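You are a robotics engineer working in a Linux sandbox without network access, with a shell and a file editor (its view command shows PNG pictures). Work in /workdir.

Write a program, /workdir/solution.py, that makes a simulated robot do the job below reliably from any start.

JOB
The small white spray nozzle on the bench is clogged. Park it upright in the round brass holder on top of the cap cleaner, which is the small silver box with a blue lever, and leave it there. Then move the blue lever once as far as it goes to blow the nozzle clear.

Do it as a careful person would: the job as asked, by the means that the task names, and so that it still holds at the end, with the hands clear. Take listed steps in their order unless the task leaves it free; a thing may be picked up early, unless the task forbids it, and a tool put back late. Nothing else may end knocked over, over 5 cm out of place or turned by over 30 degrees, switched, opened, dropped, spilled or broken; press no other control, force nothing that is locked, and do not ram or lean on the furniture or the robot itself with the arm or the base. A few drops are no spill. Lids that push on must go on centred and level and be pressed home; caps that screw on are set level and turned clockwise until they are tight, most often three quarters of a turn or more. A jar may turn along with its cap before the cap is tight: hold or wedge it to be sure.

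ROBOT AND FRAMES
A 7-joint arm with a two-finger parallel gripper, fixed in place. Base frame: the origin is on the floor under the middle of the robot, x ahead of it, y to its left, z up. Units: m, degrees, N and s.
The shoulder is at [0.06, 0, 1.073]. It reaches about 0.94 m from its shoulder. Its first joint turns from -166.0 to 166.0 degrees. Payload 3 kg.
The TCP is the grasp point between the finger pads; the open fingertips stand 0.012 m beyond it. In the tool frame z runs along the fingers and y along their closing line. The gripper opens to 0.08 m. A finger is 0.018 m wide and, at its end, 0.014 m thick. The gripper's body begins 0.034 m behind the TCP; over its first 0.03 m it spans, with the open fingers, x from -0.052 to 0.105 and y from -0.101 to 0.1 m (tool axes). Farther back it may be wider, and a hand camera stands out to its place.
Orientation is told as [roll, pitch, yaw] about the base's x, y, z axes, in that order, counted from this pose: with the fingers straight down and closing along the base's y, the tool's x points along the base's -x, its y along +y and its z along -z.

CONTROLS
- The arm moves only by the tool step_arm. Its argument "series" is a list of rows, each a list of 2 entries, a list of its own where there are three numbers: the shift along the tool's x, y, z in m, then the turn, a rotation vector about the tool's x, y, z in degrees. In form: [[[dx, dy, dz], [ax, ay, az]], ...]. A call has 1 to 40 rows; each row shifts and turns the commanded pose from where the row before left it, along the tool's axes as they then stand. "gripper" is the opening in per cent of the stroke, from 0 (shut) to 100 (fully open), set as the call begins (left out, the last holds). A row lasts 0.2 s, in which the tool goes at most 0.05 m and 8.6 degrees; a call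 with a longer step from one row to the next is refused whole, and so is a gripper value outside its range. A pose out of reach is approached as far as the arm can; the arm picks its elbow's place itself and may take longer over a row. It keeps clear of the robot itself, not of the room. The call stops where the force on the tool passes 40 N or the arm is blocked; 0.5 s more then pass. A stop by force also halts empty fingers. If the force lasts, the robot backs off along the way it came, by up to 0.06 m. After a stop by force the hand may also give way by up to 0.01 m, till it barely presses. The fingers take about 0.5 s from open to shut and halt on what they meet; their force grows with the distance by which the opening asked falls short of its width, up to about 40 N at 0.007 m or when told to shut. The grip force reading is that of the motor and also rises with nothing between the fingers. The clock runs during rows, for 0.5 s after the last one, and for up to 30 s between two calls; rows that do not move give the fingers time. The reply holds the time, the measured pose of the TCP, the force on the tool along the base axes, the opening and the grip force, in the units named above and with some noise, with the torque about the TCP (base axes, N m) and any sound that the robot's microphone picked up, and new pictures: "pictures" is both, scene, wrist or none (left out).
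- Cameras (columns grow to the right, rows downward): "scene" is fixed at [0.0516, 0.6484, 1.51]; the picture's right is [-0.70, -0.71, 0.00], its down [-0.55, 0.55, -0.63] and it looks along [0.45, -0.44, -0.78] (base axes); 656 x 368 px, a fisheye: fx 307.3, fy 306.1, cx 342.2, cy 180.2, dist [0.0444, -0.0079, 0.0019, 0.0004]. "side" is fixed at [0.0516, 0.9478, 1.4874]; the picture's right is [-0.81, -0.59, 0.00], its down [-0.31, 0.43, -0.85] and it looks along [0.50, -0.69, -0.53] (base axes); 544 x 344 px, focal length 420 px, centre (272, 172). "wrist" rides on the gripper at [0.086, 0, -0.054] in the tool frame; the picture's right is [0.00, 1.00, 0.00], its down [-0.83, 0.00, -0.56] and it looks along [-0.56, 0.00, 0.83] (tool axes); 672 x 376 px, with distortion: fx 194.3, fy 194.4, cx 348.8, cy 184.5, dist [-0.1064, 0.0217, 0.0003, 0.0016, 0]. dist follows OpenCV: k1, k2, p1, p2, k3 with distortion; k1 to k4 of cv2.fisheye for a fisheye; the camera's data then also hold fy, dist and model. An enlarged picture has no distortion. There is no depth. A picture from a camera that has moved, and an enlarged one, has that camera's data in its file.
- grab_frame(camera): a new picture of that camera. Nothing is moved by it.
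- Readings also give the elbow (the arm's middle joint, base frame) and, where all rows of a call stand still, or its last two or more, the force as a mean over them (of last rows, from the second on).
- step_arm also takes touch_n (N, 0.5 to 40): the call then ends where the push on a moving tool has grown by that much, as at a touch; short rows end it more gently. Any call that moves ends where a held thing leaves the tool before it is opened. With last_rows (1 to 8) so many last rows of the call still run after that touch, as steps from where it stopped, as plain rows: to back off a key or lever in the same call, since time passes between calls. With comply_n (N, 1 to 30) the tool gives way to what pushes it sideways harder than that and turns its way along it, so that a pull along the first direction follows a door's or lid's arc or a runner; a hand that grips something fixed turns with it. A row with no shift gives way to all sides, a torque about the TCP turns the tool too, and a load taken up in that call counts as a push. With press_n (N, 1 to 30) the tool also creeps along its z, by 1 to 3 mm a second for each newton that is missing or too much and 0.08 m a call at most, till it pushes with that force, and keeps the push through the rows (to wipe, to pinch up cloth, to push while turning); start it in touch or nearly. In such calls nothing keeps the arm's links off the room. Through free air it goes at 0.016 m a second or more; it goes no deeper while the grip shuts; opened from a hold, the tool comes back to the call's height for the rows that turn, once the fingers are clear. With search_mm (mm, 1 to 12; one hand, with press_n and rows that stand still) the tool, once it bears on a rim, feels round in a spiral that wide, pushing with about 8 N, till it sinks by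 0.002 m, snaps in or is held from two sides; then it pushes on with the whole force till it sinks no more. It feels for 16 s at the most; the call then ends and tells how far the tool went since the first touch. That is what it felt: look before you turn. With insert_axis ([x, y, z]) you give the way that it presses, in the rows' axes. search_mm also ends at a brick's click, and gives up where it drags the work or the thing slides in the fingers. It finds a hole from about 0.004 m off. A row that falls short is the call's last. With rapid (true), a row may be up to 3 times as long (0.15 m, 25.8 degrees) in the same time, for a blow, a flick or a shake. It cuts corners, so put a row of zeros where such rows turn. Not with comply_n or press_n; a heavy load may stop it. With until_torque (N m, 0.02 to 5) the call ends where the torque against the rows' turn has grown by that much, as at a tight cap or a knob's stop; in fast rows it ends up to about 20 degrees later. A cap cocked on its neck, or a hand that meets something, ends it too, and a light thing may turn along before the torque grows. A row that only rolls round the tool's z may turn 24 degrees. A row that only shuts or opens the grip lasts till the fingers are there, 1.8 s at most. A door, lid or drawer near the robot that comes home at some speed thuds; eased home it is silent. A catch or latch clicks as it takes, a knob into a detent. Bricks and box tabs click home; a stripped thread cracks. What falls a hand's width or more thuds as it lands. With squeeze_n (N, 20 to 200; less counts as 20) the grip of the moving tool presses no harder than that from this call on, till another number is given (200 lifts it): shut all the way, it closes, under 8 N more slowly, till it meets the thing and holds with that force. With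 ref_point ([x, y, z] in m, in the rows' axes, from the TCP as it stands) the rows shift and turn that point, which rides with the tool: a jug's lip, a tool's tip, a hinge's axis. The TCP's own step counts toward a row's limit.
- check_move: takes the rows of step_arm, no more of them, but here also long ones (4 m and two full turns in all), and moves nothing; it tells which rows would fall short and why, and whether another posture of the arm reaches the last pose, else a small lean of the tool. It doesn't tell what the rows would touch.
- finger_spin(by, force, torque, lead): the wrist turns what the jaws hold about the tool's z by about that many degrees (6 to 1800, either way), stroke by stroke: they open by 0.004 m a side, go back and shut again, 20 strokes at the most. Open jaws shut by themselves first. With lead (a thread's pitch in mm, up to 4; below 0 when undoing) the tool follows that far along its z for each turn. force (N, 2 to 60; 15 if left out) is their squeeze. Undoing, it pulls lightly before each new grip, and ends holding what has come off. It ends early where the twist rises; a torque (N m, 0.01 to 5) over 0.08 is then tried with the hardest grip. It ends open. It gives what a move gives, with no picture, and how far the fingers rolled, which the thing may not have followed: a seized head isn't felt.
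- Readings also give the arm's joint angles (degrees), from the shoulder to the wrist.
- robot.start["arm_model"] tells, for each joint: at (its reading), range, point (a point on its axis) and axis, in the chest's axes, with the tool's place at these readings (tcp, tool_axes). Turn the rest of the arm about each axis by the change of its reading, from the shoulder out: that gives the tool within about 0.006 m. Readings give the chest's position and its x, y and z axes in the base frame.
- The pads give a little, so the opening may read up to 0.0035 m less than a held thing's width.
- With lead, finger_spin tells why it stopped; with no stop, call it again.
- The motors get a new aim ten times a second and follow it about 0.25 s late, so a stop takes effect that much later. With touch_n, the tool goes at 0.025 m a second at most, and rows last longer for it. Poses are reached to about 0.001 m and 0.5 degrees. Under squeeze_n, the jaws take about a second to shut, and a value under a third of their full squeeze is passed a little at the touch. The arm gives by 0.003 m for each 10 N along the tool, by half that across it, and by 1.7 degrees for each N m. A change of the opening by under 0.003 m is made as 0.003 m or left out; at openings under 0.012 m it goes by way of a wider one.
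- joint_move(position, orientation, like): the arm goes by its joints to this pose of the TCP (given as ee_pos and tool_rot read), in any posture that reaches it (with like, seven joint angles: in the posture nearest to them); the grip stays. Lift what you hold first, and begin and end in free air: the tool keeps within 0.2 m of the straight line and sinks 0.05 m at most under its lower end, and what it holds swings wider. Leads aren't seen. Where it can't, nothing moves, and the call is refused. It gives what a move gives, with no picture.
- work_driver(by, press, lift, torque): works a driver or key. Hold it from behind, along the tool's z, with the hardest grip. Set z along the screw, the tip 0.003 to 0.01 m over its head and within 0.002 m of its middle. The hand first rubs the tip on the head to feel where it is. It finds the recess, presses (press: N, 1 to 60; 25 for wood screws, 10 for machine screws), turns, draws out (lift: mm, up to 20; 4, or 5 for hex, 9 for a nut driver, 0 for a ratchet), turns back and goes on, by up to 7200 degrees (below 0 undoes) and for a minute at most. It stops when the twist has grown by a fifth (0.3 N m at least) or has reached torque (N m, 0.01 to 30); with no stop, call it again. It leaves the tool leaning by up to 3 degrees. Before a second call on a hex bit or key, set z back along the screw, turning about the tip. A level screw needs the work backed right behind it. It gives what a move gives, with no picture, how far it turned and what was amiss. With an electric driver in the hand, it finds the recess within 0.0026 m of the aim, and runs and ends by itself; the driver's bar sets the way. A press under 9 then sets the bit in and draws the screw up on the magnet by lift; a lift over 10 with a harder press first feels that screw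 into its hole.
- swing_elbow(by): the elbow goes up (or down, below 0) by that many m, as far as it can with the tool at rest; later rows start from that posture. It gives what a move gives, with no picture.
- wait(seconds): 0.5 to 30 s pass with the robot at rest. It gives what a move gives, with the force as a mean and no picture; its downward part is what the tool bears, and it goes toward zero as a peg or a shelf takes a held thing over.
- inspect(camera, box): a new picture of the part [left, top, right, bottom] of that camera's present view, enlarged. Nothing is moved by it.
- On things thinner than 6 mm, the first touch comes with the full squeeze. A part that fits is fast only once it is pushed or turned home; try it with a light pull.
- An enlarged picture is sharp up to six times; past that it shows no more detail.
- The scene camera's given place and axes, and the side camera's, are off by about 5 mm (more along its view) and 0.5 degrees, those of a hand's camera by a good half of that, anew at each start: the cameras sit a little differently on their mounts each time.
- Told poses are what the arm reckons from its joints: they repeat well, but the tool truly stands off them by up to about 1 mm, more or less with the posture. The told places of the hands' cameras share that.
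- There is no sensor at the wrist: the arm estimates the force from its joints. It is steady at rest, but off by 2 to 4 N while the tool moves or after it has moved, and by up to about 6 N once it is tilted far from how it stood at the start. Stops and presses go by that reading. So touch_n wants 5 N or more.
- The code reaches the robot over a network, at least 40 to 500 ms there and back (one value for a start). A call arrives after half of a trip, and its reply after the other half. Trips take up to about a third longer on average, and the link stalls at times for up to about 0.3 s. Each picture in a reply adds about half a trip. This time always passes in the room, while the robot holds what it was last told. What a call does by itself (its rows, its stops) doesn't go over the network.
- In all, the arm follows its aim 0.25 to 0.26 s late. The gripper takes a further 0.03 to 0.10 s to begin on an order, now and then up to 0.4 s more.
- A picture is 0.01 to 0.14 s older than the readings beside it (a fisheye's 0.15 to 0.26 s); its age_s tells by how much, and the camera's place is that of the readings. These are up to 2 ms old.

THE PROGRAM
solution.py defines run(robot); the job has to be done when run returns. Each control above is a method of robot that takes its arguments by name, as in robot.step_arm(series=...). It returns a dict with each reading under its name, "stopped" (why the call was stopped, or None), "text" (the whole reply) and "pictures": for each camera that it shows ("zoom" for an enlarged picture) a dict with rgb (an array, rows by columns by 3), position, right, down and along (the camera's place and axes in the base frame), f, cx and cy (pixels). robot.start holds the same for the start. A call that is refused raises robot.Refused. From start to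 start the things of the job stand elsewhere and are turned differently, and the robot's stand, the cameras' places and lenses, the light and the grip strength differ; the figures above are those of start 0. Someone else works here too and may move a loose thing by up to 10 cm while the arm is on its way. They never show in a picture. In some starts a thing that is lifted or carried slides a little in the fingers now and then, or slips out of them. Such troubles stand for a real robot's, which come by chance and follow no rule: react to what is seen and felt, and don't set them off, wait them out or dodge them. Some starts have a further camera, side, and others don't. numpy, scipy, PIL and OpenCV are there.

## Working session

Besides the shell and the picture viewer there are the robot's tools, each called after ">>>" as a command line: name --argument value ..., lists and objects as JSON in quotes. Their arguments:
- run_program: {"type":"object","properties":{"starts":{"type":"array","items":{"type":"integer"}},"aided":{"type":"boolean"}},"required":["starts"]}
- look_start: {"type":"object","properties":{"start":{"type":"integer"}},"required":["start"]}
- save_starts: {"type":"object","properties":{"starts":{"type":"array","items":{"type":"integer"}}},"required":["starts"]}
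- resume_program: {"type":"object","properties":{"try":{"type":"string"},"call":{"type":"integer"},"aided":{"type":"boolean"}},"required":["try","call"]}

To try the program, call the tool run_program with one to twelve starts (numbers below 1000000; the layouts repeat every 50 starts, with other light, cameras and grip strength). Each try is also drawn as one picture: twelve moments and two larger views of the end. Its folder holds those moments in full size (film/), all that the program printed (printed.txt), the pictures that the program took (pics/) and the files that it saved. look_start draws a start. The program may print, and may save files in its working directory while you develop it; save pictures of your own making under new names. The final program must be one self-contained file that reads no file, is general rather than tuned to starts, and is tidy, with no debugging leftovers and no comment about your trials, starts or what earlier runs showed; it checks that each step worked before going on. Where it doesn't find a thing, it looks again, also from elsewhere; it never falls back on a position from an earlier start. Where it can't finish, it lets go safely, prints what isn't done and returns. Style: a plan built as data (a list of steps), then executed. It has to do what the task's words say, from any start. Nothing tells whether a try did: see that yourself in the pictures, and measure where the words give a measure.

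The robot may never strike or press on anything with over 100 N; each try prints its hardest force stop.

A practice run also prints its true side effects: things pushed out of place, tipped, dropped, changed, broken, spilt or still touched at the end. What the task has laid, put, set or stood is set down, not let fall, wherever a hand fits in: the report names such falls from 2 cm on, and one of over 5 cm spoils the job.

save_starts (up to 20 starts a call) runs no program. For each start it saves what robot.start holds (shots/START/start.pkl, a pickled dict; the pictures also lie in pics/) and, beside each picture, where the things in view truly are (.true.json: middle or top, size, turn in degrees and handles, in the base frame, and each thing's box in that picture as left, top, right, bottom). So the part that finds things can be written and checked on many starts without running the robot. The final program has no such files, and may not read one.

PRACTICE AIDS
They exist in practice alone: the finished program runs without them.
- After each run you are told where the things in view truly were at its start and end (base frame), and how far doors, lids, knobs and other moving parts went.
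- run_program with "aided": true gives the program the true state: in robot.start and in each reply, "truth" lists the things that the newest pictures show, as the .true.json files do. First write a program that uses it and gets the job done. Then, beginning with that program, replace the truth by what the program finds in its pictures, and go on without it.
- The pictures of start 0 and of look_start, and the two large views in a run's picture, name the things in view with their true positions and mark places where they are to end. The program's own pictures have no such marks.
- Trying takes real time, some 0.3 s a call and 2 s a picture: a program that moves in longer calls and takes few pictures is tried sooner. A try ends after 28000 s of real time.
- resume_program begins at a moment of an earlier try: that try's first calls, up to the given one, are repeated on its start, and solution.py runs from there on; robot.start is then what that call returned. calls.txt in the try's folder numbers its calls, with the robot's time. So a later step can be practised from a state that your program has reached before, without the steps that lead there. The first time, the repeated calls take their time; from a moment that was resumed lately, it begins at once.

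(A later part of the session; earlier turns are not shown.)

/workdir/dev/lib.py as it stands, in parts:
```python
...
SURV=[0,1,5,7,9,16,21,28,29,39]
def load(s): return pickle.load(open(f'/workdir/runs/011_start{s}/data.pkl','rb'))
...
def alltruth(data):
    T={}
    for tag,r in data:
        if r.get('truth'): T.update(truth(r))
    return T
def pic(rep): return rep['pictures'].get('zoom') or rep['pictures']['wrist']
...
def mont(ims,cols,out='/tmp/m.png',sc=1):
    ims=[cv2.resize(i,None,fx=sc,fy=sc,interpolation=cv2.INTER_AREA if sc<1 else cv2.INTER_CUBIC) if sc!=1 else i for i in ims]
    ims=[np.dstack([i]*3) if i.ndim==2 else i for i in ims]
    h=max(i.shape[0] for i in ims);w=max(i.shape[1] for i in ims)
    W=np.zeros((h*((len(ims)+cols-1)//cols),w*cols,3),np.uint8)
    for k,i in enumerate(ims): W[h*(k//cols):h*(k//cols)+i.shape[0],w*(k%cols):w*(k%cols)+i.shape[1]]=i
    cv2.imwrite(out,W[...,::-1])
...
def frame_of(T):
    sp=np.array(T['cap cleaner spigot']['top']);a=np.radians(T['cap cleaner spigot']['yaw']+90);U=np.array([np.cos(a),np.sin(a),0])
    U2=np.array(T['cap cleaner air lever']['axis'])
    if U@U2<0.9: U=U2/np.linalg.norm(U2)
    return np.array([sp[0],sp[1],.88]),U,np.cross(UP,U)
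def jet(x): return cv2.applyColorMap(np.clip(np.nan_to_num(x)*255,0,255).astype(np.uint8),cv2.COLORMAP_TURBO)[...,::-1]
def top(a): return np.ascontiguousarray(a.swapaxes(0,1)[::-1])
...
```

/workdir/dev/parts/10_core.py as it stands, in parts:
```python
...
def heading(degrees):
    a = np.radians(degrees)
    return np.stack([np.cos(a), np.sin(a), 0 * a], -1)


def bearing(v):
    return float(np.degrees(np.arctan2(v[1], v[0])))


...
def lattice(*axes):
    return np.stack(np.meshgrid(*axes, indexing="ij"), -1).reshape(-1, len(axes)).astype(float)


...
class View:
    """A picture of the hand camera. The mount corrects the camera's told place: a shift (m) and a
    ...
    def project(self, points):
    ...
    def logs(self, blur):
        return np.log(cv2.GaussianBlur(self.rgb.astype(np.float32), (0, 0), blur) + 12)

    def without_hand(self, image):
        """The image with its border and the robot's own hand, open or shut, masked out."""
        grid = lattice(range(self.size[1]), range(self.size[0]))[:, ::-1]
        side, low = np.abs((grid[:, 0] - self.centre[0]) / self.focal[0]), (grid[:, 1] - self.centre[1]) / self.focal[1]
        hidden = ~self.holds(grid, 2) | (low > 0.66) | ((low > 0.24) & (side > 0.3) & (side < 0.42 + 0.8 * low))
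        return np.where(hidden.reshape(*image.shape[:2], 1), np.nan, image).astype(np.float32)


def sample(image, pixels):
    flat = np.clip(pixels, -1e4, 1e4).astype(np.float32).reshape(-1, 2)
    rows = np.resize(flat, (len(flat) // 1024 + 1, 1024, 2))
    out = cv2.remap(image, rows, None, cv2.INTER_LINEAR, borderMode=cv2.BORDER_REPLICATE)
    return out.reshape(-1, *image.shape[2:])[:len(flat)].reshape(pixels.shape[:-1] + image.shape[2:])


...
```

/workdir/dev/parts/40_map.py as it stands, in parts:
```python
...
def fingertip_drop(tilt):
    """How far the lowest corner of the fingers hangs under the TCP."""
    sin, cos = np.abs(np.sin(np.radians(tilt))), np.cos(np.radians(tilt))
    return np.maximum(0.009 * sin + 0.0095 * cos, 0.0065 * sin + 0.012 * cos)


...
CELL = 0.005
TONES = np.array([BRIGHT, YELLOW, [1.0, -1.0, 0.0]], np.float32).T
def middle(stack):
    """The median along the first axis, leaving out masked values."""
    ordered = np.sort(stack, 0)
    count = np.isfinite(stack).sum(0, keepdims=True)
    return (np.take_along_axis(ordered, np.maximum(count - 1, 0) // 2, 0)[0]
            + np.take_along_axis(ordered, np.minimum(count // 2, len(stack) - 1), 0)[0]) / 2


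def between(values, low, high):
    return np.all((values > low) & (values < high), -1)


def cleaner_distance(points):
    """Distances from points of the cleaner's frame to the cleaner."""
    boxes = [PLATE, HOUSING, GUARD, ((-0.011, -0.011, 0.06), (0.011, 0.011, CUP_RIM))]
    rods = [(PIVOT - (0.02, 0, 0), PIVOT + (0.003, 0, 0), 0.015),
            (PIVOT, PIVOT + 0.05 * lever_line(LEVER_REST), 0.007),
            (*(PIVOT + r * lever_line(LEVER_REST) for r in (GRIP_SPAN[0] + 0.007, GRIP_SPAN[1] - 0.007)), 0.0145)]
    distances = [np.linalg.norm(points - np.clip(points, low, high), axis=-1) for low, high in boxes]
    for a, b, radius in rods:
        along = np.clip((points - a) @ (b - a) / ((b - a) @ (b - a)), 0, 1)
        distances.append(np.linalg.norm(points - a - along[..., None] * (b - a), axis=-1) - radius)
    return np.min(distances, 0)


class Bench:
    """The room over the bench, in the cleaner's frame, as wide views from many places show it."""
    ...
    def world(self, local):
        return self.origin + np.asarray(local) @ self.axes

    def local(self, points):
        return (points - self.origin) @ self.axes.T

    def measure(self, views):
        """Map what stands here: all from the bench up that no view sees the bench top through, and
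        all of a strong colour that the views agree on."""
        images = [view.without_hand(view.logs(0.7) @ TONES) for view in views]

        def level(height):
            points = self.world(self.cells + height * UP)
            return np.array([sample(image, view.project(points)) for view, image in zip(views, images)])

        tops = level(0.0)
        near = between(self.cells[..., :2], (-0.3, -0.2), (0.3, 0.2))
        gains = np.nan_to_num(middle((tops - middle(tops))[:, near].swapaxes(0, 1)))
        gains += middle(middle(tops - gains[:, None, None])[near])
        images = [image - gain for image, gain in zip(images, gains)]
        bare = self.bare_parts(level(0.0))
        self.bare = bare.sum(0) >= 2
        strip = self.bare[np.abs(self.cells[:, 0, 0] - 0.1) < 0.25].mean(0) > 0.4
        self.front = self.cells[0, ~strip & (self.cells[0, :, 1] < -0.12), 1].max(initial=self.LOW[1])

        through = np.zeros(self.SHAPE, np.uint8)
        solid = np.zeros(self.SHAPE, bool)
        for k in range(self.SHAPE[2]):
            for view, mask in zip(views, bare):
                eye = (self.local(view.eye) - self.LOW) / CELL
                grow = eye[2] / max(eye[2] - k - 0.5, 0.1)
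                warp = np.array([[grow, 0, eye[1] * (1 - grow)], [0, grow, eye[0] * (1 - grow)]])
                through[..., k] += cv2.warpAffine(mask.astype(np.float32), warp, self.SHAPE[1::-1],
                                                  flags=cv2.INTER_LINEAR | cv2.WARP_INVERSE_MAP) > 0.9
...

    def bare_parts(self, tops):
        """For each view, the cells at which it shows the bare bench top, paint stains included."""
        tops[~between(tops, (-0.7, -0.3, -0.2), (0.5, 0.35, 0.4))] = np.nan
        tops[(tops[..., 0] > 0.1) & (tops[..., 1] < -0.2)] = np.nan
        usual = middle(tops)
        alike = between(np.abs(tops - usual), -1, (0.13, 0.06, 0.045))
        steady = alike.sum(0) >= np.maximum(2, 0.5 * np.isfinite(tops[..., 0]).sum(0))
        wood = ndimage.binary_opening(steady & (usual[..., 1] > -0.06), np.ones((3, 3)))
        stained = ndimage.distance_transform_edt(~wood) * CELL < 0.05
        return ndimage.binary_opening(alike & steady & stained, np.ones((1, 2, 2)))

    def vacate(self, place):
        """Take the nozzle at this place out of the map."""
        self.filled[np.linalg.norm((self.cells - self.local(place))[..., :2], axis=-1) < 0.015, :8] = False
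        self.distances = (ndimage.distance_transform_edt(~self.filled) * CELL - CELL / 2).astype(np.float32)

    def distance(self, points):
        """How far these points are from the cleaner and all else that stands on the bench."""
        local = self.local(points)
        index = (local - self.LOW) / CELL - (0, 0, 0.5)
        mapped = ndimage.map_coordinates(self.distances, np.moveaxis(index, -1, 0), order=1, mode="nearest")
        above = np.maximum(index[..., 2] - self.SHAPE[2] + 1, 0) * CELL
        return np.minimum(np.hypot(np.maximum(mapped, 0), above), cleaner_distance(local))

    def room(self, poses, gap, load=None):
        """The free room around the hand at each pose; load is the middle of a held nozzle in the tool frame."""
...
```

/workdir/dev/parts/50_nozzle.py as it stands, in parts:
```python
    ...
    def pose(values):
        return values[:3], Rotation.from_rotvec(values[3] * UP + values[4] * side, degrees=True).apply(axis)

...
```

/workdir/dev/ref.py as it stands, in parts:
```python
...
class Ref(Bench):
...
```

View /tmp/m1.png

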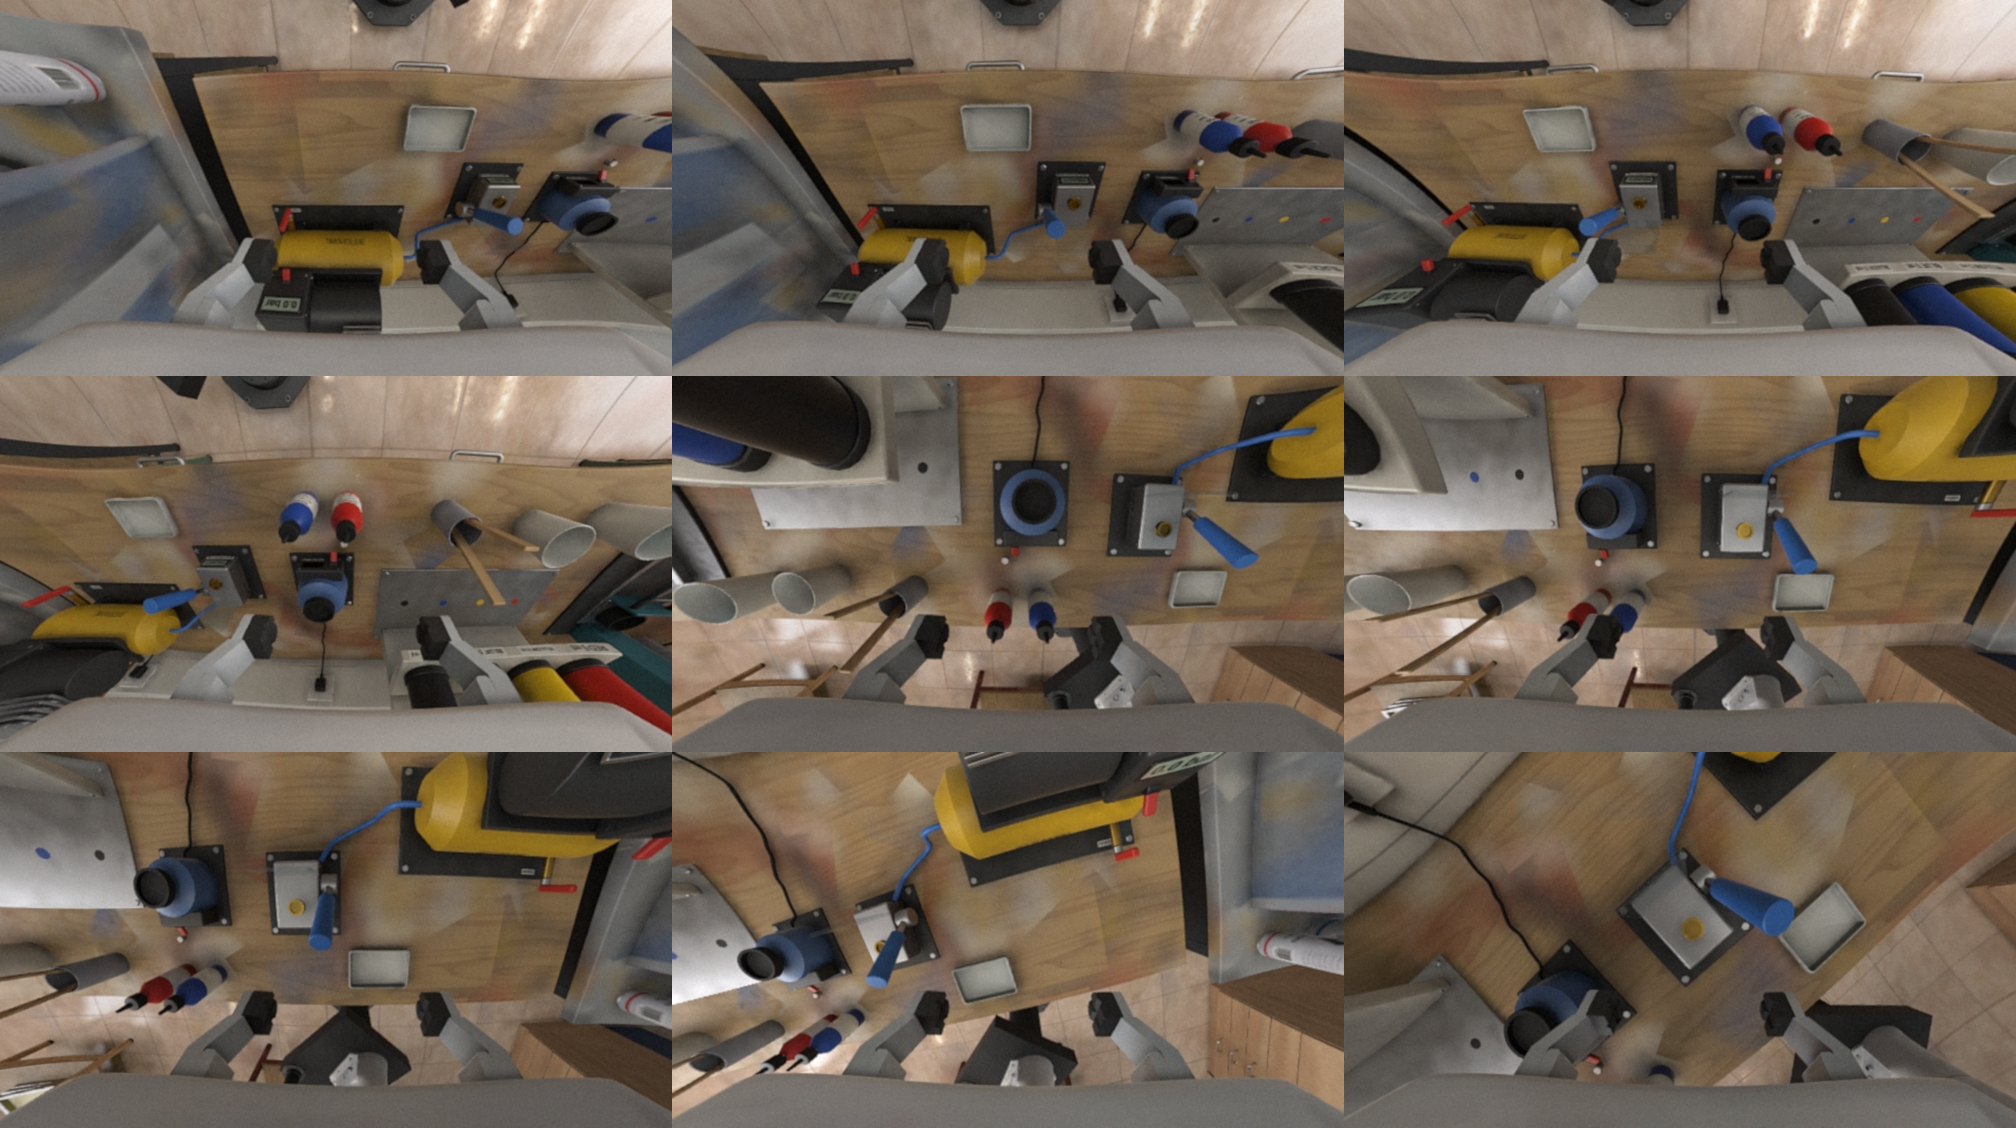

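View /tmp/m.png

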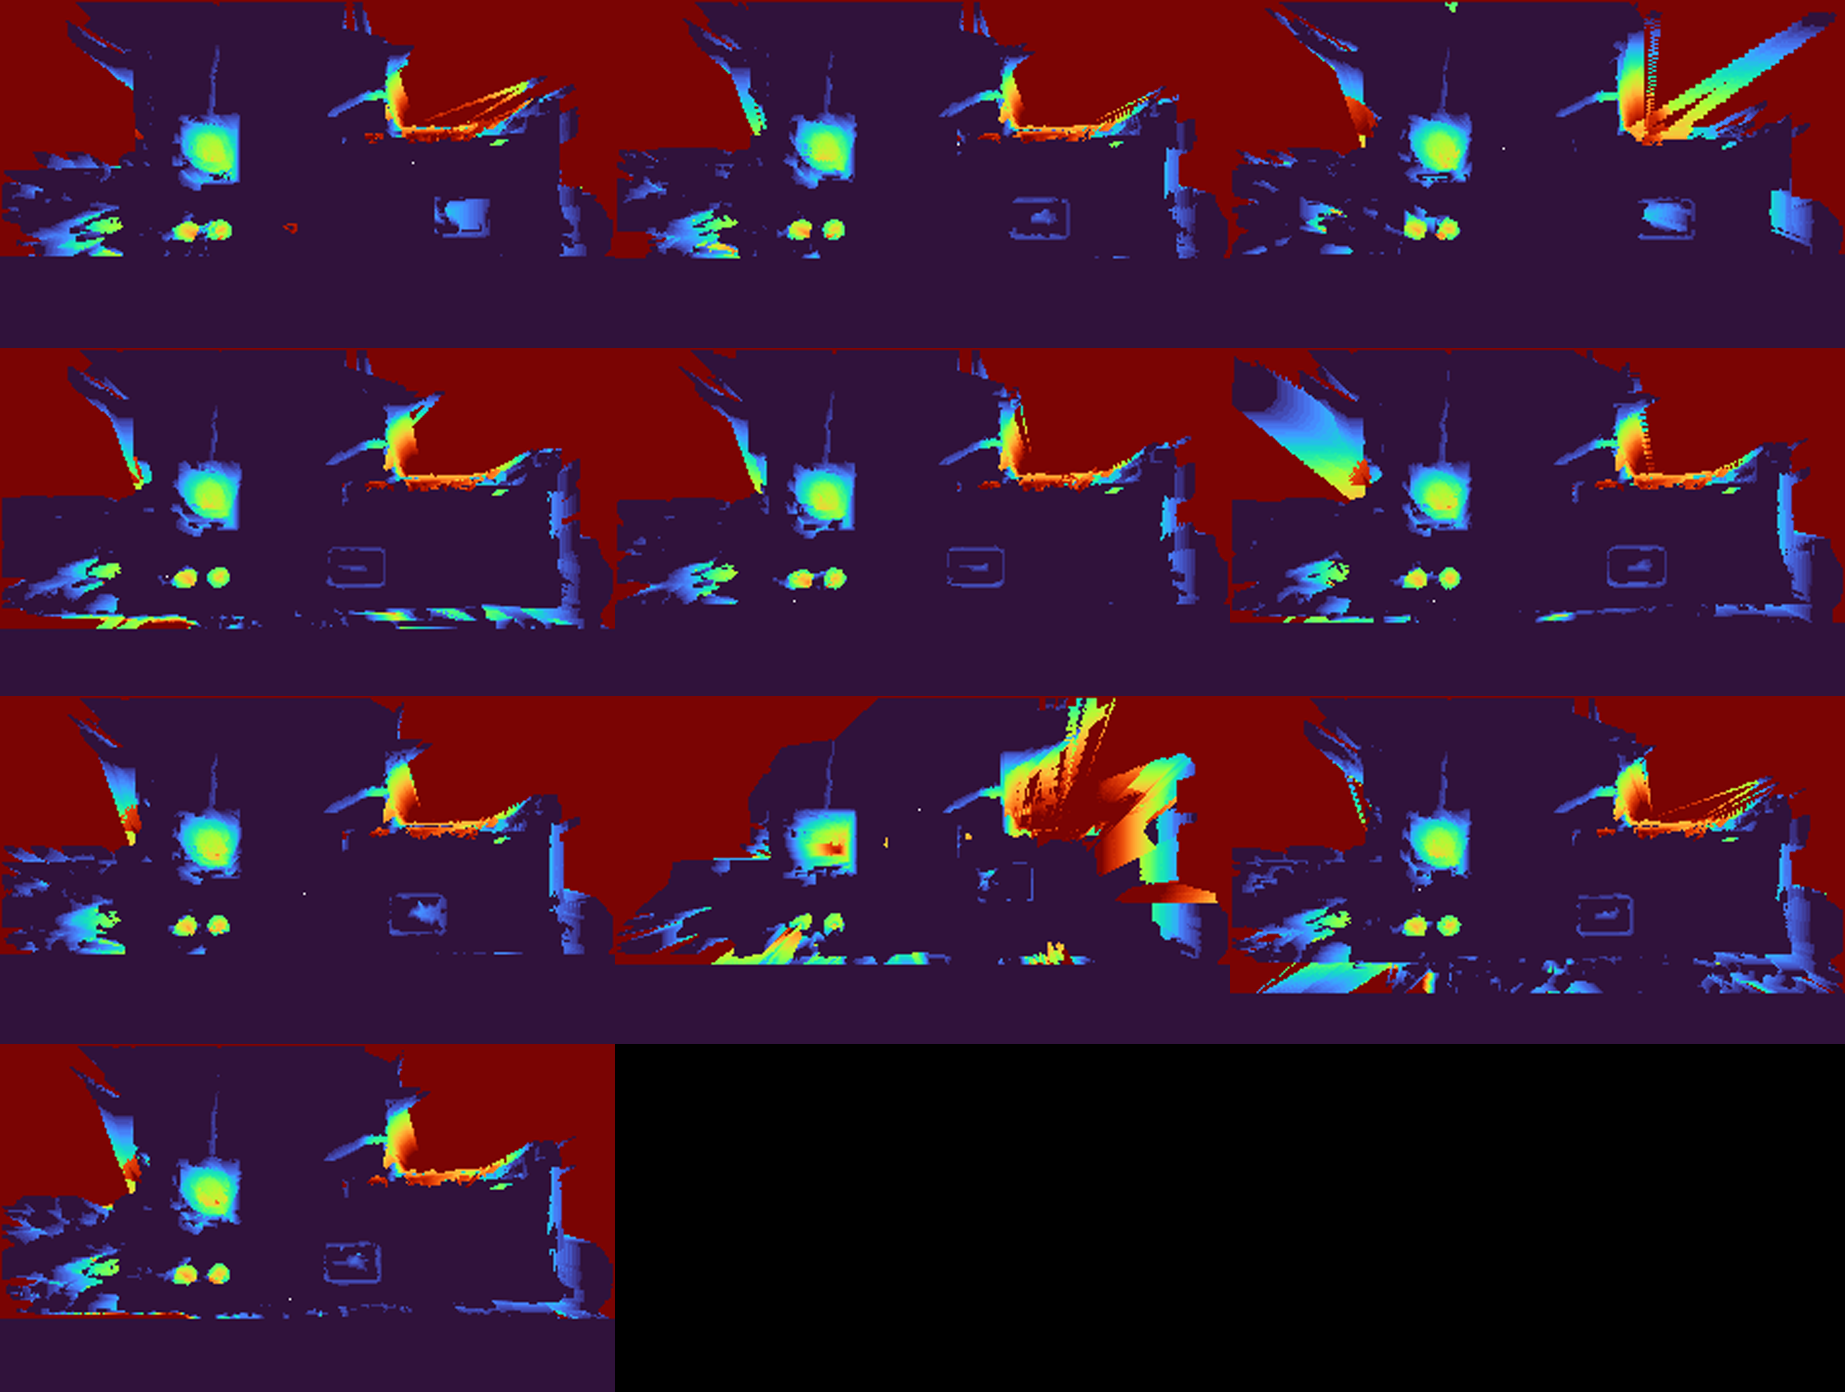

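```bash
cd /workdir/dev; python3 - <<'E'
import re
s=open('parts/40_map.py').read()
s=s.replace("""    rods = [(PIVOT - (0.02, 0, 0), PIVOT + (0.003, 0, 0), 0.015),
            (PIVOT, PIVOT + 0.05""","""    rods = [(PIVOT, PIVOT + 0.05""")
s=s.replace("""    for a, b, radius in rods:
""","""    hub = points - PIVOT
    distances.append(np.hypot(np.maximum(np.hypot(hub[..., 1], hub[..., 2]) - 0.015, 0),
                              np.maximum(np.abs(hub[..., 0] + 0.004) - 0.016, 0)))
    for a, b, radius in rods:
""")
open('parts/40_map.py','w').write(s)
E
ls ../shots/0 ../shots/0/pics 2>/dev/null; cat > t_ref.py <<'E'
from ref import *
import os
def truth_of(s):
    T={}
    for f in glob.glob(f'/workdir/shots/{s}/**/*.true.json',recursive=True):
        j=json.load(open(f)); j=j if isinstance(j,list) else j['things']
        T.update({t['name']:t for t in j})
    return T
if __name__=='__main__':
  for s in range(40):
    T=truth_of(s)
    if 'clogged nozzle' not in T or 'cap cleaner spigot' not in T or 'cap cleaner air lever' not in T: print(s,list(T));continue
    o,U,V=frame_of(T);pose=np.r_[o,bearing(U)];B=Ref(pose);nz=np.array(T['clogged nozzle']['centre'])
    tl=(-25,-12,0,15,30,38,46)
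    g=lattice(range(0,360,5),tl);P=np.c_[np.tile(nz*[1,1,0],(len(g),1))+(.88+.0059+fingertip_drop(g[:,1]))[:,None]*UP,g[:,0]+pose[3],g[:,1]]
    r=B.room(P,.025).reshape(72,len(tl))
    S=B.local(np.array([.06,0,.88]))
    print(s,(B.local(nz)[:2]*1e3).round(),'sh',(S[:2]*1e3).round(),'yaw',round(pose[3]),[(int(r[:,i].max()*1e3),int(r[:,i].argmax()*5),int((r[:,i]>.003).sum())) for i in range(len(tl))])
E
python3 t_ref.py
```

```text
../shots/0:
pics
start.pkl

../shots/0/pics:
000_scene.json
000_scene.png
000_scene.true.json
000_side.json
000_side.png
000_side.true.json
000_wrist.json
000_wrist.png
000_wrist.true.json
0 [254.  -6.] sh [ 212. -648.] yaw -45 [(37, 225, 28), (51, 270, 29), (38, 240, 34), (27, 130, 41), (45, 45, 31), (47, 50, 30), (27, 35, 29)]
1 [85. 42.] sh [ 212. -547.] yaw -45 [(2, 335, 0), (-2, 355, 0), (-7, 195, 0), (1, 190, 0), (0, 190, 0), (-1, 145, 0), (8, 170, 4)]
2 [ -77. -142.] sh [ 162. -598.] yaw -45 [(37, 300, 59), (45, 225, 61), (54, 230, 72), (49, 40, 72), (53, 125, 70), (47, 120, 48), (27, 105, 35)]
3 [ 120. -124.] sh [ 163. -547.] yaw -45 [(37, 0, 59), (77, 305, 69), (51, 170, 72), (62, 170, 72), (67, 180, 59), (47, 60, 58), (27, 45, 55)]
4 [-152.  -32.] sh [ 212. -547.] yaw -45 [(18, 330, 8), (15, 340, 10), (11, 0, 11), (18, 180, 7), (28, 180, 15), (19, 160, 14), (9, 160, 4)]
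5 [-88.  34.] sh [-270. -590.] yaw 0 [(5, 145, 1), (9, 145, 3), (2, 160, 0), (14, 330, 8), (13, 335, 7), (6, 335, 2), (-1, 330, 0)]
6 [ 102. -141.] sh [ 163. -547.] yaw -45 [(37, 0, 62), (80, 290, 71), (57, 255, 72), (68, 160, 72), (67, 165, 60), (47, 50, 60), (27, 30, 60)]
7 [-346. -156.] sh [ 162. -598.] yaw -45 [(-4, 175, 0), (-11, 225, 0), (-15, 315, 0), (-8, 40, 0), (-8, 310, 0), (-6, 35, 0), (-2, 30, 0)]
8 [147. -71.] sh [ 162. -598.] yaw -45 [(37, 0, 44), (59, 325, 54), (37, 0, 59), (45, 195, 53), (49, 100, 45), (47, 95, 44), (27, 75, 35)]
9 [-320. -214.] sh [ 170. -630.] yaw -90 [(5, 250, 6), (-3, 195, 0), (-9, 205, 0), (0, 15, 0), (7, 10, 2), (8, 5, 4), (9, 10, 14)]
10 [-134. -153.] sh [ 162. -598.] yaw -45 [(33, 5, 29), (21, 50, 27), (13, 225, 29), (22, 135, 13), (27, 130, 19), (30, 130, 31), (27, 120, 29)]
11 [143. -92.] sh [ 163. -648.] yaw -45 [(37, 0, 57), (68, 320, 68), (44, 0, 72), (52, 190, 69), (58, 90, 57), (47, 80, 56), (27, 65, 49)]
12 [ -42. -167.] sh [ 163. -648.] yaw -45 [(37, 200, 67), (72, 300, 72), (67, 235, 72), (69, 120, 72), (67, 105, 72), (47, 35, 63), (27, 30, 55)]
13 [ -69. -159.] sh [ 212. -648.] yaw -45 [(37, 215, 63), (56, 305, 72), (59, 225, 72), (58, 125, 72), (67, 125, 72), (47, 110, 59), (27, 90, 52)]
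14 [-374. -195.] sh [  70. -530.] yaw -90 [(21, 260, 14), (14, 205, 19), (9, 345, 10), (19, 335, 12), (23, 80, 9), (26, 80, 11), (27, 80, 11)]
15 [ 128. -115.] sh [ 163. -547.] yaw -45 [(37, 0, 59), (75, 305, 69), (48, 85, 72), (59, 175, 72), (64, 185, 57), (47, 70, 57), (27, 50, 54)]
16 [-259. -216.] sh [ 112. -548.] yaw -45 [(13, 290, 13), (0, 275, 0), (-3, 90, 0), (-3, 90, 0), (-2, 90, 0), (5, 90, 2), (14, 95, 17)]
17 [ 109. -191.] sh [  77. -598.] yaw -135 [(37, 0, 72), (86, 240, 72), (100, 320, 72), (98, 150, 72), (67, 30, 72), (47, 5, 65), (27, 0, 63)]
18 [-216.  -82.] sh [ 163. -648.] yaw -45 [(0, 65, 0), (5, 60, 1), (3, 50, 1), (-1, 300, 0), (-11, 245, 0), (-10, 185, 0), (-7, 180, 0)]
19 [ 199. -106.] sh [ 112. -598.] yaw -45 [(37, 0, 72), (86, 290, 72), (99, 305, 72), (88, 110, 72), (67, 80, 72), (47, 20, 64), (27, 10, 56)]
20 [  -6. -103.] sh [ 120. -630.] yaw -90 [(37, 240, 24), (29, 270, 20), (14, 235, 23), (25, 120, 22), (45, 115, 25), (47, 95, 26), (27, 40, 28)]
21 [-13. -82.] sh [  70. -530.] yaw -90 [(28, 270, 19), (14, 270, 16), (3, 105, 2), (17, 105, 12), (36, 90, 18), (41, 90, 17), (27, 75, 15)]
22 [ 256. -122.] sh [ 112. -647.] yaw -45 [(37, 0, 72), (86, 0, 72), (103, 35, 72), (98, 10, 72), (67, 0, 72), (47, 0, 72), (27, 0, 60)]
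23 [ 28. -95.] sh [ 163. -648.] yaw -45 [(37, 265, 22), (22, 315, 19), (7, 305, 19), (25, 135, 12), (38, 130, 24), (37, 135, 26), (27, 95, 27)]
24 [ 310. -209.] sh [ 162. -598.] yaw -45 [(37, 0, 72), (86, 0, 72), (103, 0, 72), (98, 0, 72), (67, 0, 72), (47, 0, 72), (27, 0, 72)]
25 [ -25. -205.] sh [ 213. -598.] yaw -45 [(37, 0, 72), (86, 285, 72), (94, 295, 72), (98, 125, 72), (67, 15, 72), (47, 15, 69), (27, 10, 60)]
26 [-174. -134.] sh [ 120. -580.] yaw -90 [(0, 30, 0), (-5, 335, 0), (-10, 170, 0), (-1, 260, 0), (3, 265, 1), (1, 265, 0), (3, 260, 2)]
27 [204. -67.] sh [ 162. -598.] yaw -45 [(37, 0, 72), (85, 305, 72), (77, 305, 72), (78, 115, 72), (67, 100, 67), (47, 80, 54), (27, 25, 52)]
28 [ -9. 118.] sh [ 310. -590.] yaw 180 [(21, 100, 15), (13, 90, 15), (1, 90, 0), (-2, 230, 0), (0, 225, 0), (5, 245, 11), (19, 275, 7)]
29 [-292.  -73.] sh [ 162. -598.] yaw -45 [(-11, 165, 0), (-11, 95, 0), (-5, 95, 0), (0, 235, 0), (-8, 345, 0), (-8, 350, 0), (-2, 350, 0)]
30 [  69. -124.] sh [ 112. -647.] yaw -45 [(37, 240, 38), (53, 290, 42), (31, 250, 58), (47, 155, 43), (53, 160, 39), (47, 145, 38), (27, 45, 39)]
31 [  -8. -204.] sh [ 163. -648.] yaw -45 [(37, 0, 72), (86, 230, 72), (103, 290, 72), (95, 125, 72), (67, 20, 72), (47, 10, 67), (27, 10, 62)]
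32 [105. -69.] sh [ 162. -598.] yaw -45 [(37, 0, 26), (27, 315, 23), (0, 0, 0), (25, 180, 13), (24, 190, 18), (24, 80, 29), (27, 195, 30)]
33 [-158. -209.] sh [ 163. -648.] yaw -45 [(26, 320, 28), (15, 10, 24), (7, 100, 8), (17, 190, 11), (22, 85, 16), (25, 200, 31), (27, 80, 32)]
34 [-118. -213.] sh [ 163. -648.] yaw -45 [(37, 0, 38), (47, 15, 42), (38, 295, 42), (41, 105, 44), (48, 205, 34), (47, 100, 34), (27, 85, 36)]
35 [-137. -207.] sh [ 120. -530.] yaw -90 [(37, 0, 29), (29, 285, 33), (21, 290, 33), (28, 200, 21), (33, 205, 30), (38, 95, 31), (27, 85, 33)]
36 [-124.  -90.] sh [ 213. -598.] yaw -45 [(26, 355, 22), (43, 355, 34), (37, 355, 45), (36, 175, 46), (28, 180, 20), (16, 180, 11), (3, 130, 1)]
37 [-93. -30.] sh [ 212. -547.] yaw -45 [(13, 205, 6), (14, 205, 10), (6, 345, 16), (25, 350, 18), (18, 335, 15), (7, 0, 7), (2, 5, 0)]
38 [163. -54.] sh [ 162. -598.] yaw -45 [(37, 0, 49), (63, 310, 68), (48, 0, 67), (49, 205, 69), (56, 110, 47), (47, 100, 41), (27, 80, 40)]
39 [ -49. -225.] sh [  77. -598.] yaw -135 [(37, 0, 72), (86, 290, 72), (100, 305, 72), (94, 110, 72), (67, 85, 72), (47, 15, 72), (27, 10, 60)]
```

```bash
cd /workdir/dev; python3 - <<'E'
s=open('parts/40_map.py').read()
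old=s[s.index("        bare = self.bare_parts(level(0.0))"):s.index("        through = np.zeros(self.SHAPE, np.uint8)")]
new='''        tops = level(0.0)
        steps = np.minimum(np.abs(tops[:, :, 2:] - tops[:, :, :-2]) @ (1, 2, 2), 0.5)
        edge = np.nanmean(middle(steps)[np.abs(self.cells[:, 0, 0]) < 0.4], 0)
        self.front = self.cells[0, 1 + np.nanargmax(edge * (self.cells[0, 1:-1, 1] < -0.2)), 1]
        bare = self.bare_parts(tops)
        self.bare = (bare.sum(0) >= 2) & (self.cells[..., 1] > self.front)

'''
s=s.replace(old,new)
open('parts/40_map.py','w').write(s)
E
cat > /tmp/v.py <<'E'
import sys; sys.path.insert(0,'/workdir/dev')
from lib import *
CAL=pickle.load(open('/workdir/dev/cal.pkl','rb'));ims=[]
for s in SURV:
    D=load(s);mo,pose=CAL[s];B=Bench(pose)
    vs=[View(pic(r),mo) for t,r in D if t in 'A B'.split()]
    images=[view.without_hand(view.logs(0.7) @ TONES) for view in vs]
    tops=np.array([sample(image, view.project(B.world(B.cells))) for view, image in zip(vs, images)])
    steps = np.minimum(np.abs(tops[:, :, 2:] - tops[:, :, :-2]) @ (1, 2, 2), 0.5)
    edge = np.nanmean(middle(steps)[np.abs(B.cells[:, 0, 0]) < 0.4], 0)
    print(s,(edge[20:60]*100).round().astype(int), B.cells[0,1+np.nanargmax(edge*(B.cells[0,1:-1,1]<-.2)),1])
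    if s in (7,29,16,0): ims+=[top(jet(middle(steps)*2)),top(np.clip(np.nan_to_num(middle(np.array([sample(v.without_hand(v.rgb.astype(np.float32)),v.project(B.world(B.cells))) for v in vs]))),0,255).astype(np.uint8))]
mont(ims,2,sc=2.2)
E
python3 /tmp/v.py
```

```text
0 [ 8  7  7  7  7  7  8  8  9  9  8  7  7  6  6  7  9 12 18 23 33 36 29 19 10 10 11  9  9  9 11 14 16 20 19 17 14 13 14 14] -0.24000000000000002
1 [16 13  9  9  8  8 10 10 10 10  9  9 10  9  8  8  9 13 16 26 42 41 28 13 11 12 11  9 10 10 11 16 22 22 22 14 14 15 15 13] -0.245
5 [ 6  7  8  6  5  6  6  6  6  6  7  6  7  7  8 12 11 10 12 22 36 44 34 20 10 11 10  8  8  9 11 16 21 21 22 15 14 14 13 12] -0.24000000000000002
7 [11 10 10  9  9  7  8  7  8  7  7  6  5  6  6  9 11 13 17 25 42 42 29 13 11 11 10  8  9 10 12 19 20 20 18 13 12 13 14 12] -0.245
9 [15 15 13  9  6  6  5  5  6  6  6  6  6  6  6  7 10 11 17 25 32 38 29 20 12 12 13 11  9 10 13 18 24 22 20 14 13 13 14 12] -0.24000000000000002
16 [15 13 10  8  7  7  8  8  8  8  7  7  7  6  6  7  9 11 17 29 36 36 27 16 12 12 12 10  9  9 12 16 23 22 21 15 14 13 14 12] -0.24000000000000002
21 [ 9  8  6  6  6  6  8 11 10 10  7  7  7  6  6 11  9 10 13 26 41 40 27 13 10 11 10  8  9 10 11 17 22 22 21 15 14 14 13 12] -0.245
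28 [11 11  9  8  8  7  7  8 10 12 12  9  8  8  9  9  9  9 11 13 26 45 45 20 13 14 11 10 11 12 14 15 14 13 12 11 11 13 13 12] -0.24000000000000002
29 [10  9  7  6  6  6  6  6  7  7  7  6  6  6  7  8 10 11 15 26 37 38 27 14 10 11 11  9  9 10 13 20 23 22 19 14 13 14 14 12] -0.24000000000000002
39 [10  9  7  7  6  6  7  6  6  7  6  6  5  4  5  6  7 10 14 28 39 38 28 15 12 12 11  9  9 10 13 21 22 22 18 13 12 13 12 11] -0.245
```

View /tmp/m.png

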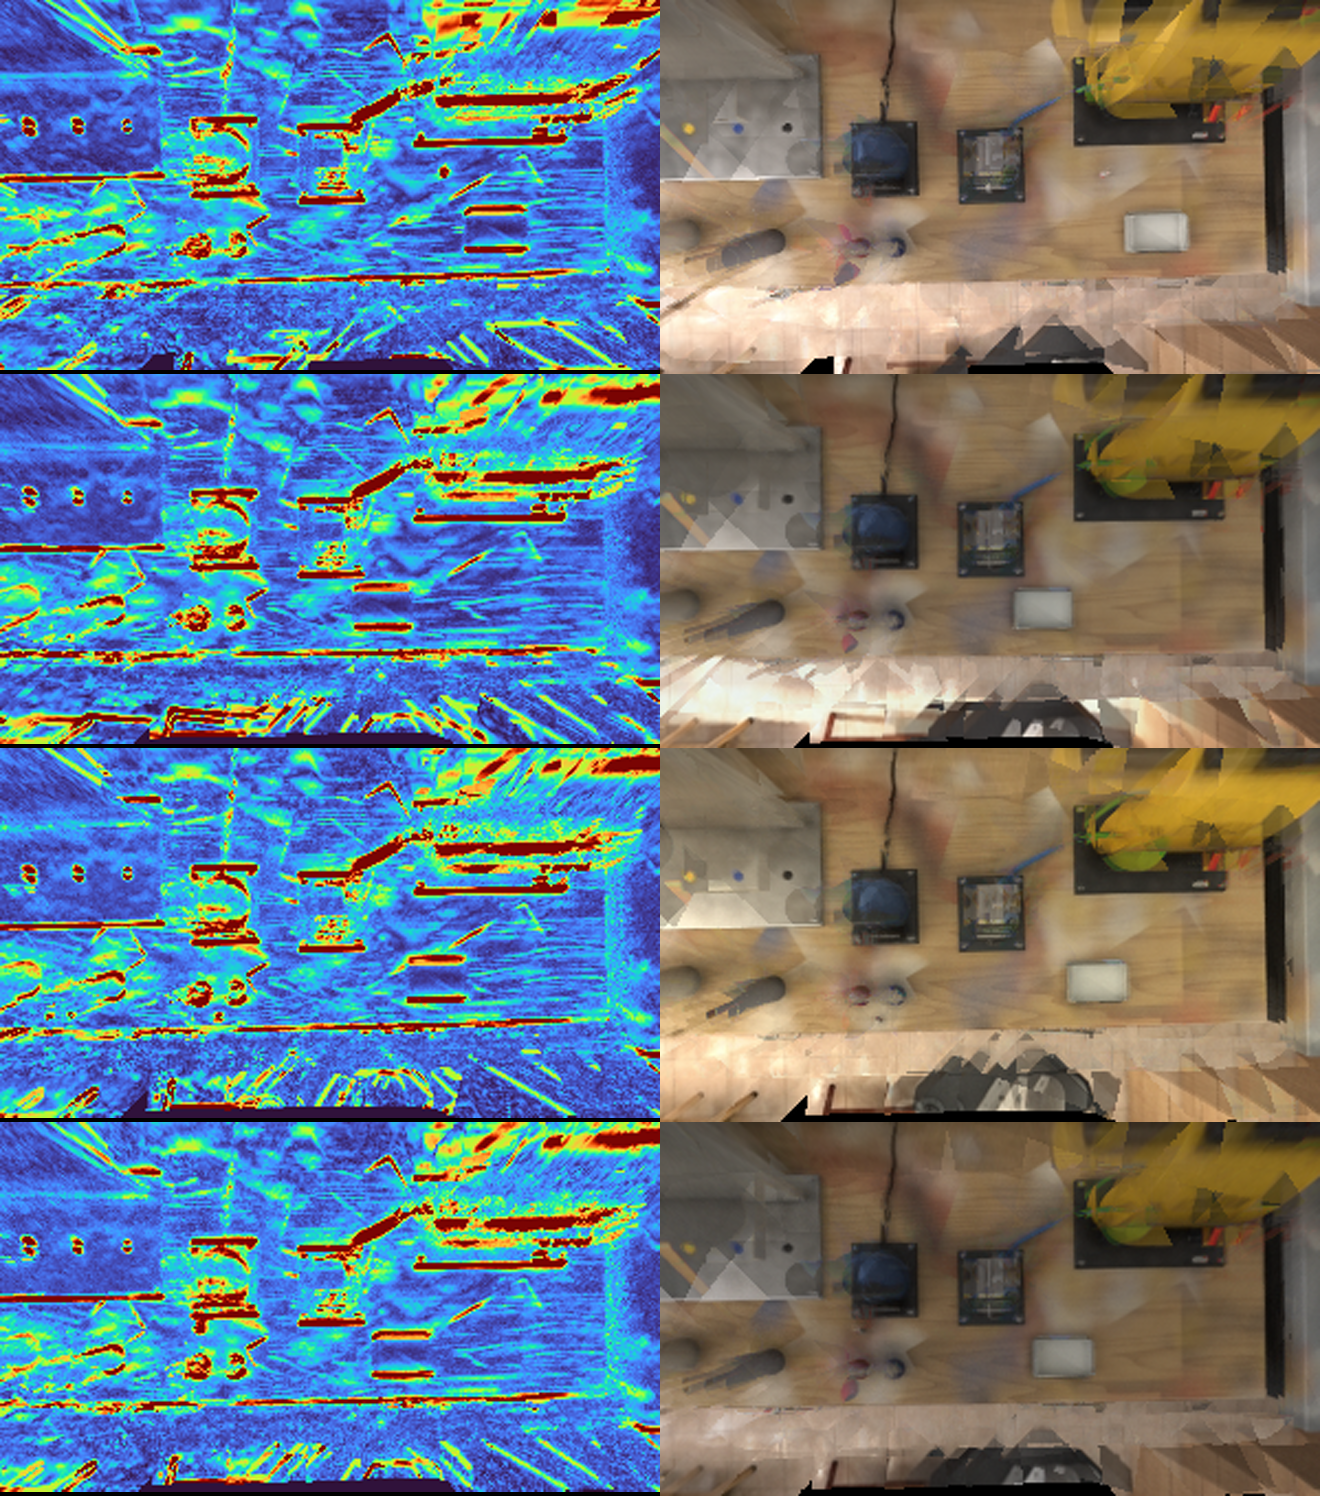

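```bash
cd /workdir/dev; python3 - <<'E'
s=open('parts/40_map.py').read()
old=s[s.index("        bare = self.bare_parts(tops)"):s.index("    def bare_parts")]
new='''        wooden = between(tops, (-0.7, -0.14, -0.1), (0.5, 0.3, 0.3))
        bare = self.bare_parts(tops)
        self.bare = (bare.sum(0) >= 2) & (self.cells[..., 1] > self.front)
        masks = np.stack([bare, bare | ndimage.binary_opening(wooden, np.ones((1, 2, 2)))], -1).astype(np.float32)

        through = np.zeros((2, *self.SHAPE), np.uint8)
        solid = np.zeros(self.SHAPE, bool)
        for k in range(self.SHAPE[2]):
            for view, mask in zip(views, masks):
                eye = (self.local(view.eye) - self.LOW) / CELL
                grow = eye[2] / max(eye[2] - k - 0.5, 0.1)
                warp = np.array([[grow, 0, eye[1] * (1 - grow)], [0, grow, eye[0] * (1 - grow)]])
                through[..., k] += np.moveaxis(cv2.warpAffine(
                    mask, warp, self.SHAPE[1::-1], flags=cv2.INTER_LINEAR | cv2.WARP_INVERSE_MAP), -1, 0) > 0.7
            tones = level((k + 0.5) * CELL)
            usual, seen = middle(tones), np.isfinite(tones[..., 0]).sum(0)
            alike = between(np.abs(tones - usual), -1, (0.45, 0.3, 0.2)).sum(0)
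            strong = ~between(usual, (-0.6, -0.45, -0.2), (9, 0.45, 0.5))
            solid[..., k] = (through[0, ..., k] == 0) & strong & (alike >= np.maximum(4, 0.7 * seen))

        labels, _ = ndimage.label(solid, np.ones((3, 3, 3)))
        solid &= np.bincount(labels.ravel())[labels] >= 12
        solid[..., 10:] = ndimage.binary_dilation(solid, [[[1, 1, 1, 1, 1]]])[..., 10:]
        for k in range(self.SHAPE[2] - 2, -1, -1):
            solid[..., k] |= solid[..., k + 1] & (through[0, ..., k] <= 0.25 * len(views))
        unseen = np.cumprod(through[1] == 0, 2, dtype=bool)
        self.filled = solid | (unseen & unseen[..., 1:2])
        self.filled[self.cells[..., 1] < self.front + 0.015] = False
        self.filled[between(self.cells[..., :2], np.subtract(PLATE[0][:2], 0.018), np.add(PLATE[1][:2], (0.018, 0.008)))] = False
        labels, _ = ndimage.label(self.filled, np.ones((3, 3, 3)))
        self.filled &= np.isin(labels, labels[..., :8])
        self.vacate(self.origin)

'''
s=s.replace(old,new)
s=s.replace("(ndimage.distance_transform_edt(~self.filled) * CELL - CELL / 2).astype(np.float32)","(ndimage.distance_transform_edt(~self.filled) * CELL).astype(np.float32)")
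s=s.replace("np.hypot(np.maximum(mapped, 0), above)","np.hypot(mapped, above)")
open('parts/40_map.py','w').write(s)
E
cat > t_m.py <<'E'
from ref import *
CAL=pickle.load(open('cal.pkl','rb'));ims=[]
for s in SURV:
    if s==28: continue
    D=load(s);T=alltruth(D);nz=np.array(T['clogged nozzle']['centre']);mo,pose=CAL[s];B=Bench(pose)
    o,U,V=frame_of(T);R=Ref(np.r_[o,bearing(U)])
    vs=[View(pic(r),mo) for t,r in D if t in 'A B H'.split()]
    t=time.time();B.measure(vs);t=time.time()-t
    B.vacate(nz)
    g=lattice(range(0,360,5),(-28,-15,0,15,30,38,46),(-.004,0,.004));P=np.c_[np.tile(nz*[1,1,0],(len(g),1))+(.88+.0059+fingertip_drop(g[:,1]))[:,None]*UP+g[:,2:]*heading(g[:,0]+pose[3]),g[:,0]+pose[3],g[:,1]]
    r=B.room(P,.025);q=R.room(P,.025);k=np.argsort(-r)[:3];j=q.argmax()
    print(s,round(t,1),'map best',[(g[i,:2].astype(int).tolist(),int(r[i]*1e3),int(q[i]*1e3)) for i in k],'ref best',g[j],int(q[j]*1e3),int(r[j]*1e3))
    H=(B.filled*np.arange(1,55)).max(2)*CELL;im=top(jet(H/.25));q=((B.local(nz)-B.LOW)/CELL).round().astype(int);im[169-q[1],q[0]]=255;ims.append(im[20:140,20:290])
mont(ims,3,sc=2.4)
E
python3 t_m.py
```

```text
0 5.1 map best [([245, -15], 29, 56), ([240, -15], 28, 54), ([250, -15], 28, 56)] ref best [270.    -15.      0.004] 58 27
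1 4.9 map best [([330, -28], 4, 3), ([335, -28], 3, 3), ([335, -28], 3, 2)] ref best [170.  46.   0.] 9 -12
5 4.9 map best [([340, 15], 14, 16), ([345, 15], 14, 14), ([335, 15], 13, 14)] ref best [340.     15.     -0.004] 16 14
7 4.7 map best [([305, 30], 4, -5), ([310, 38], 4, -5), ([310, 30], 4, -9)] ref best [310.     46.     -0.004] 0 -1
9 5.0 map best [([265, -28], 21, 9), ([270, -28], 20, 9), ([260, -28], 19, 11)] ref best [250.    -28.      0.004] 12 18
16 5.0 map best [([65, 46], 21, 15), ([60, 46], 21, 15), ([70, 46], 21, 14)] ref best [250.    -28.      0.004] 18 19
21 4.1 map best [([95, 38], 45, 45), ([100, 38], 44, 42), ([90, 38], 42, 43)] ref best [95.    38.    -0.004] 45 45
29 3.1 map best [([105, 0], 5, -4), ([105, 0], 2, -12), ([110, 0], 2, -8)] ref best [350.     46.     -0.004] 0 -1
39 5.0 map best [([5, 15], 81, 80), ([5, 15], 80, 79), ([5, 15], 79, 79)] ref best [310.      0.      0.004] 103 37
```

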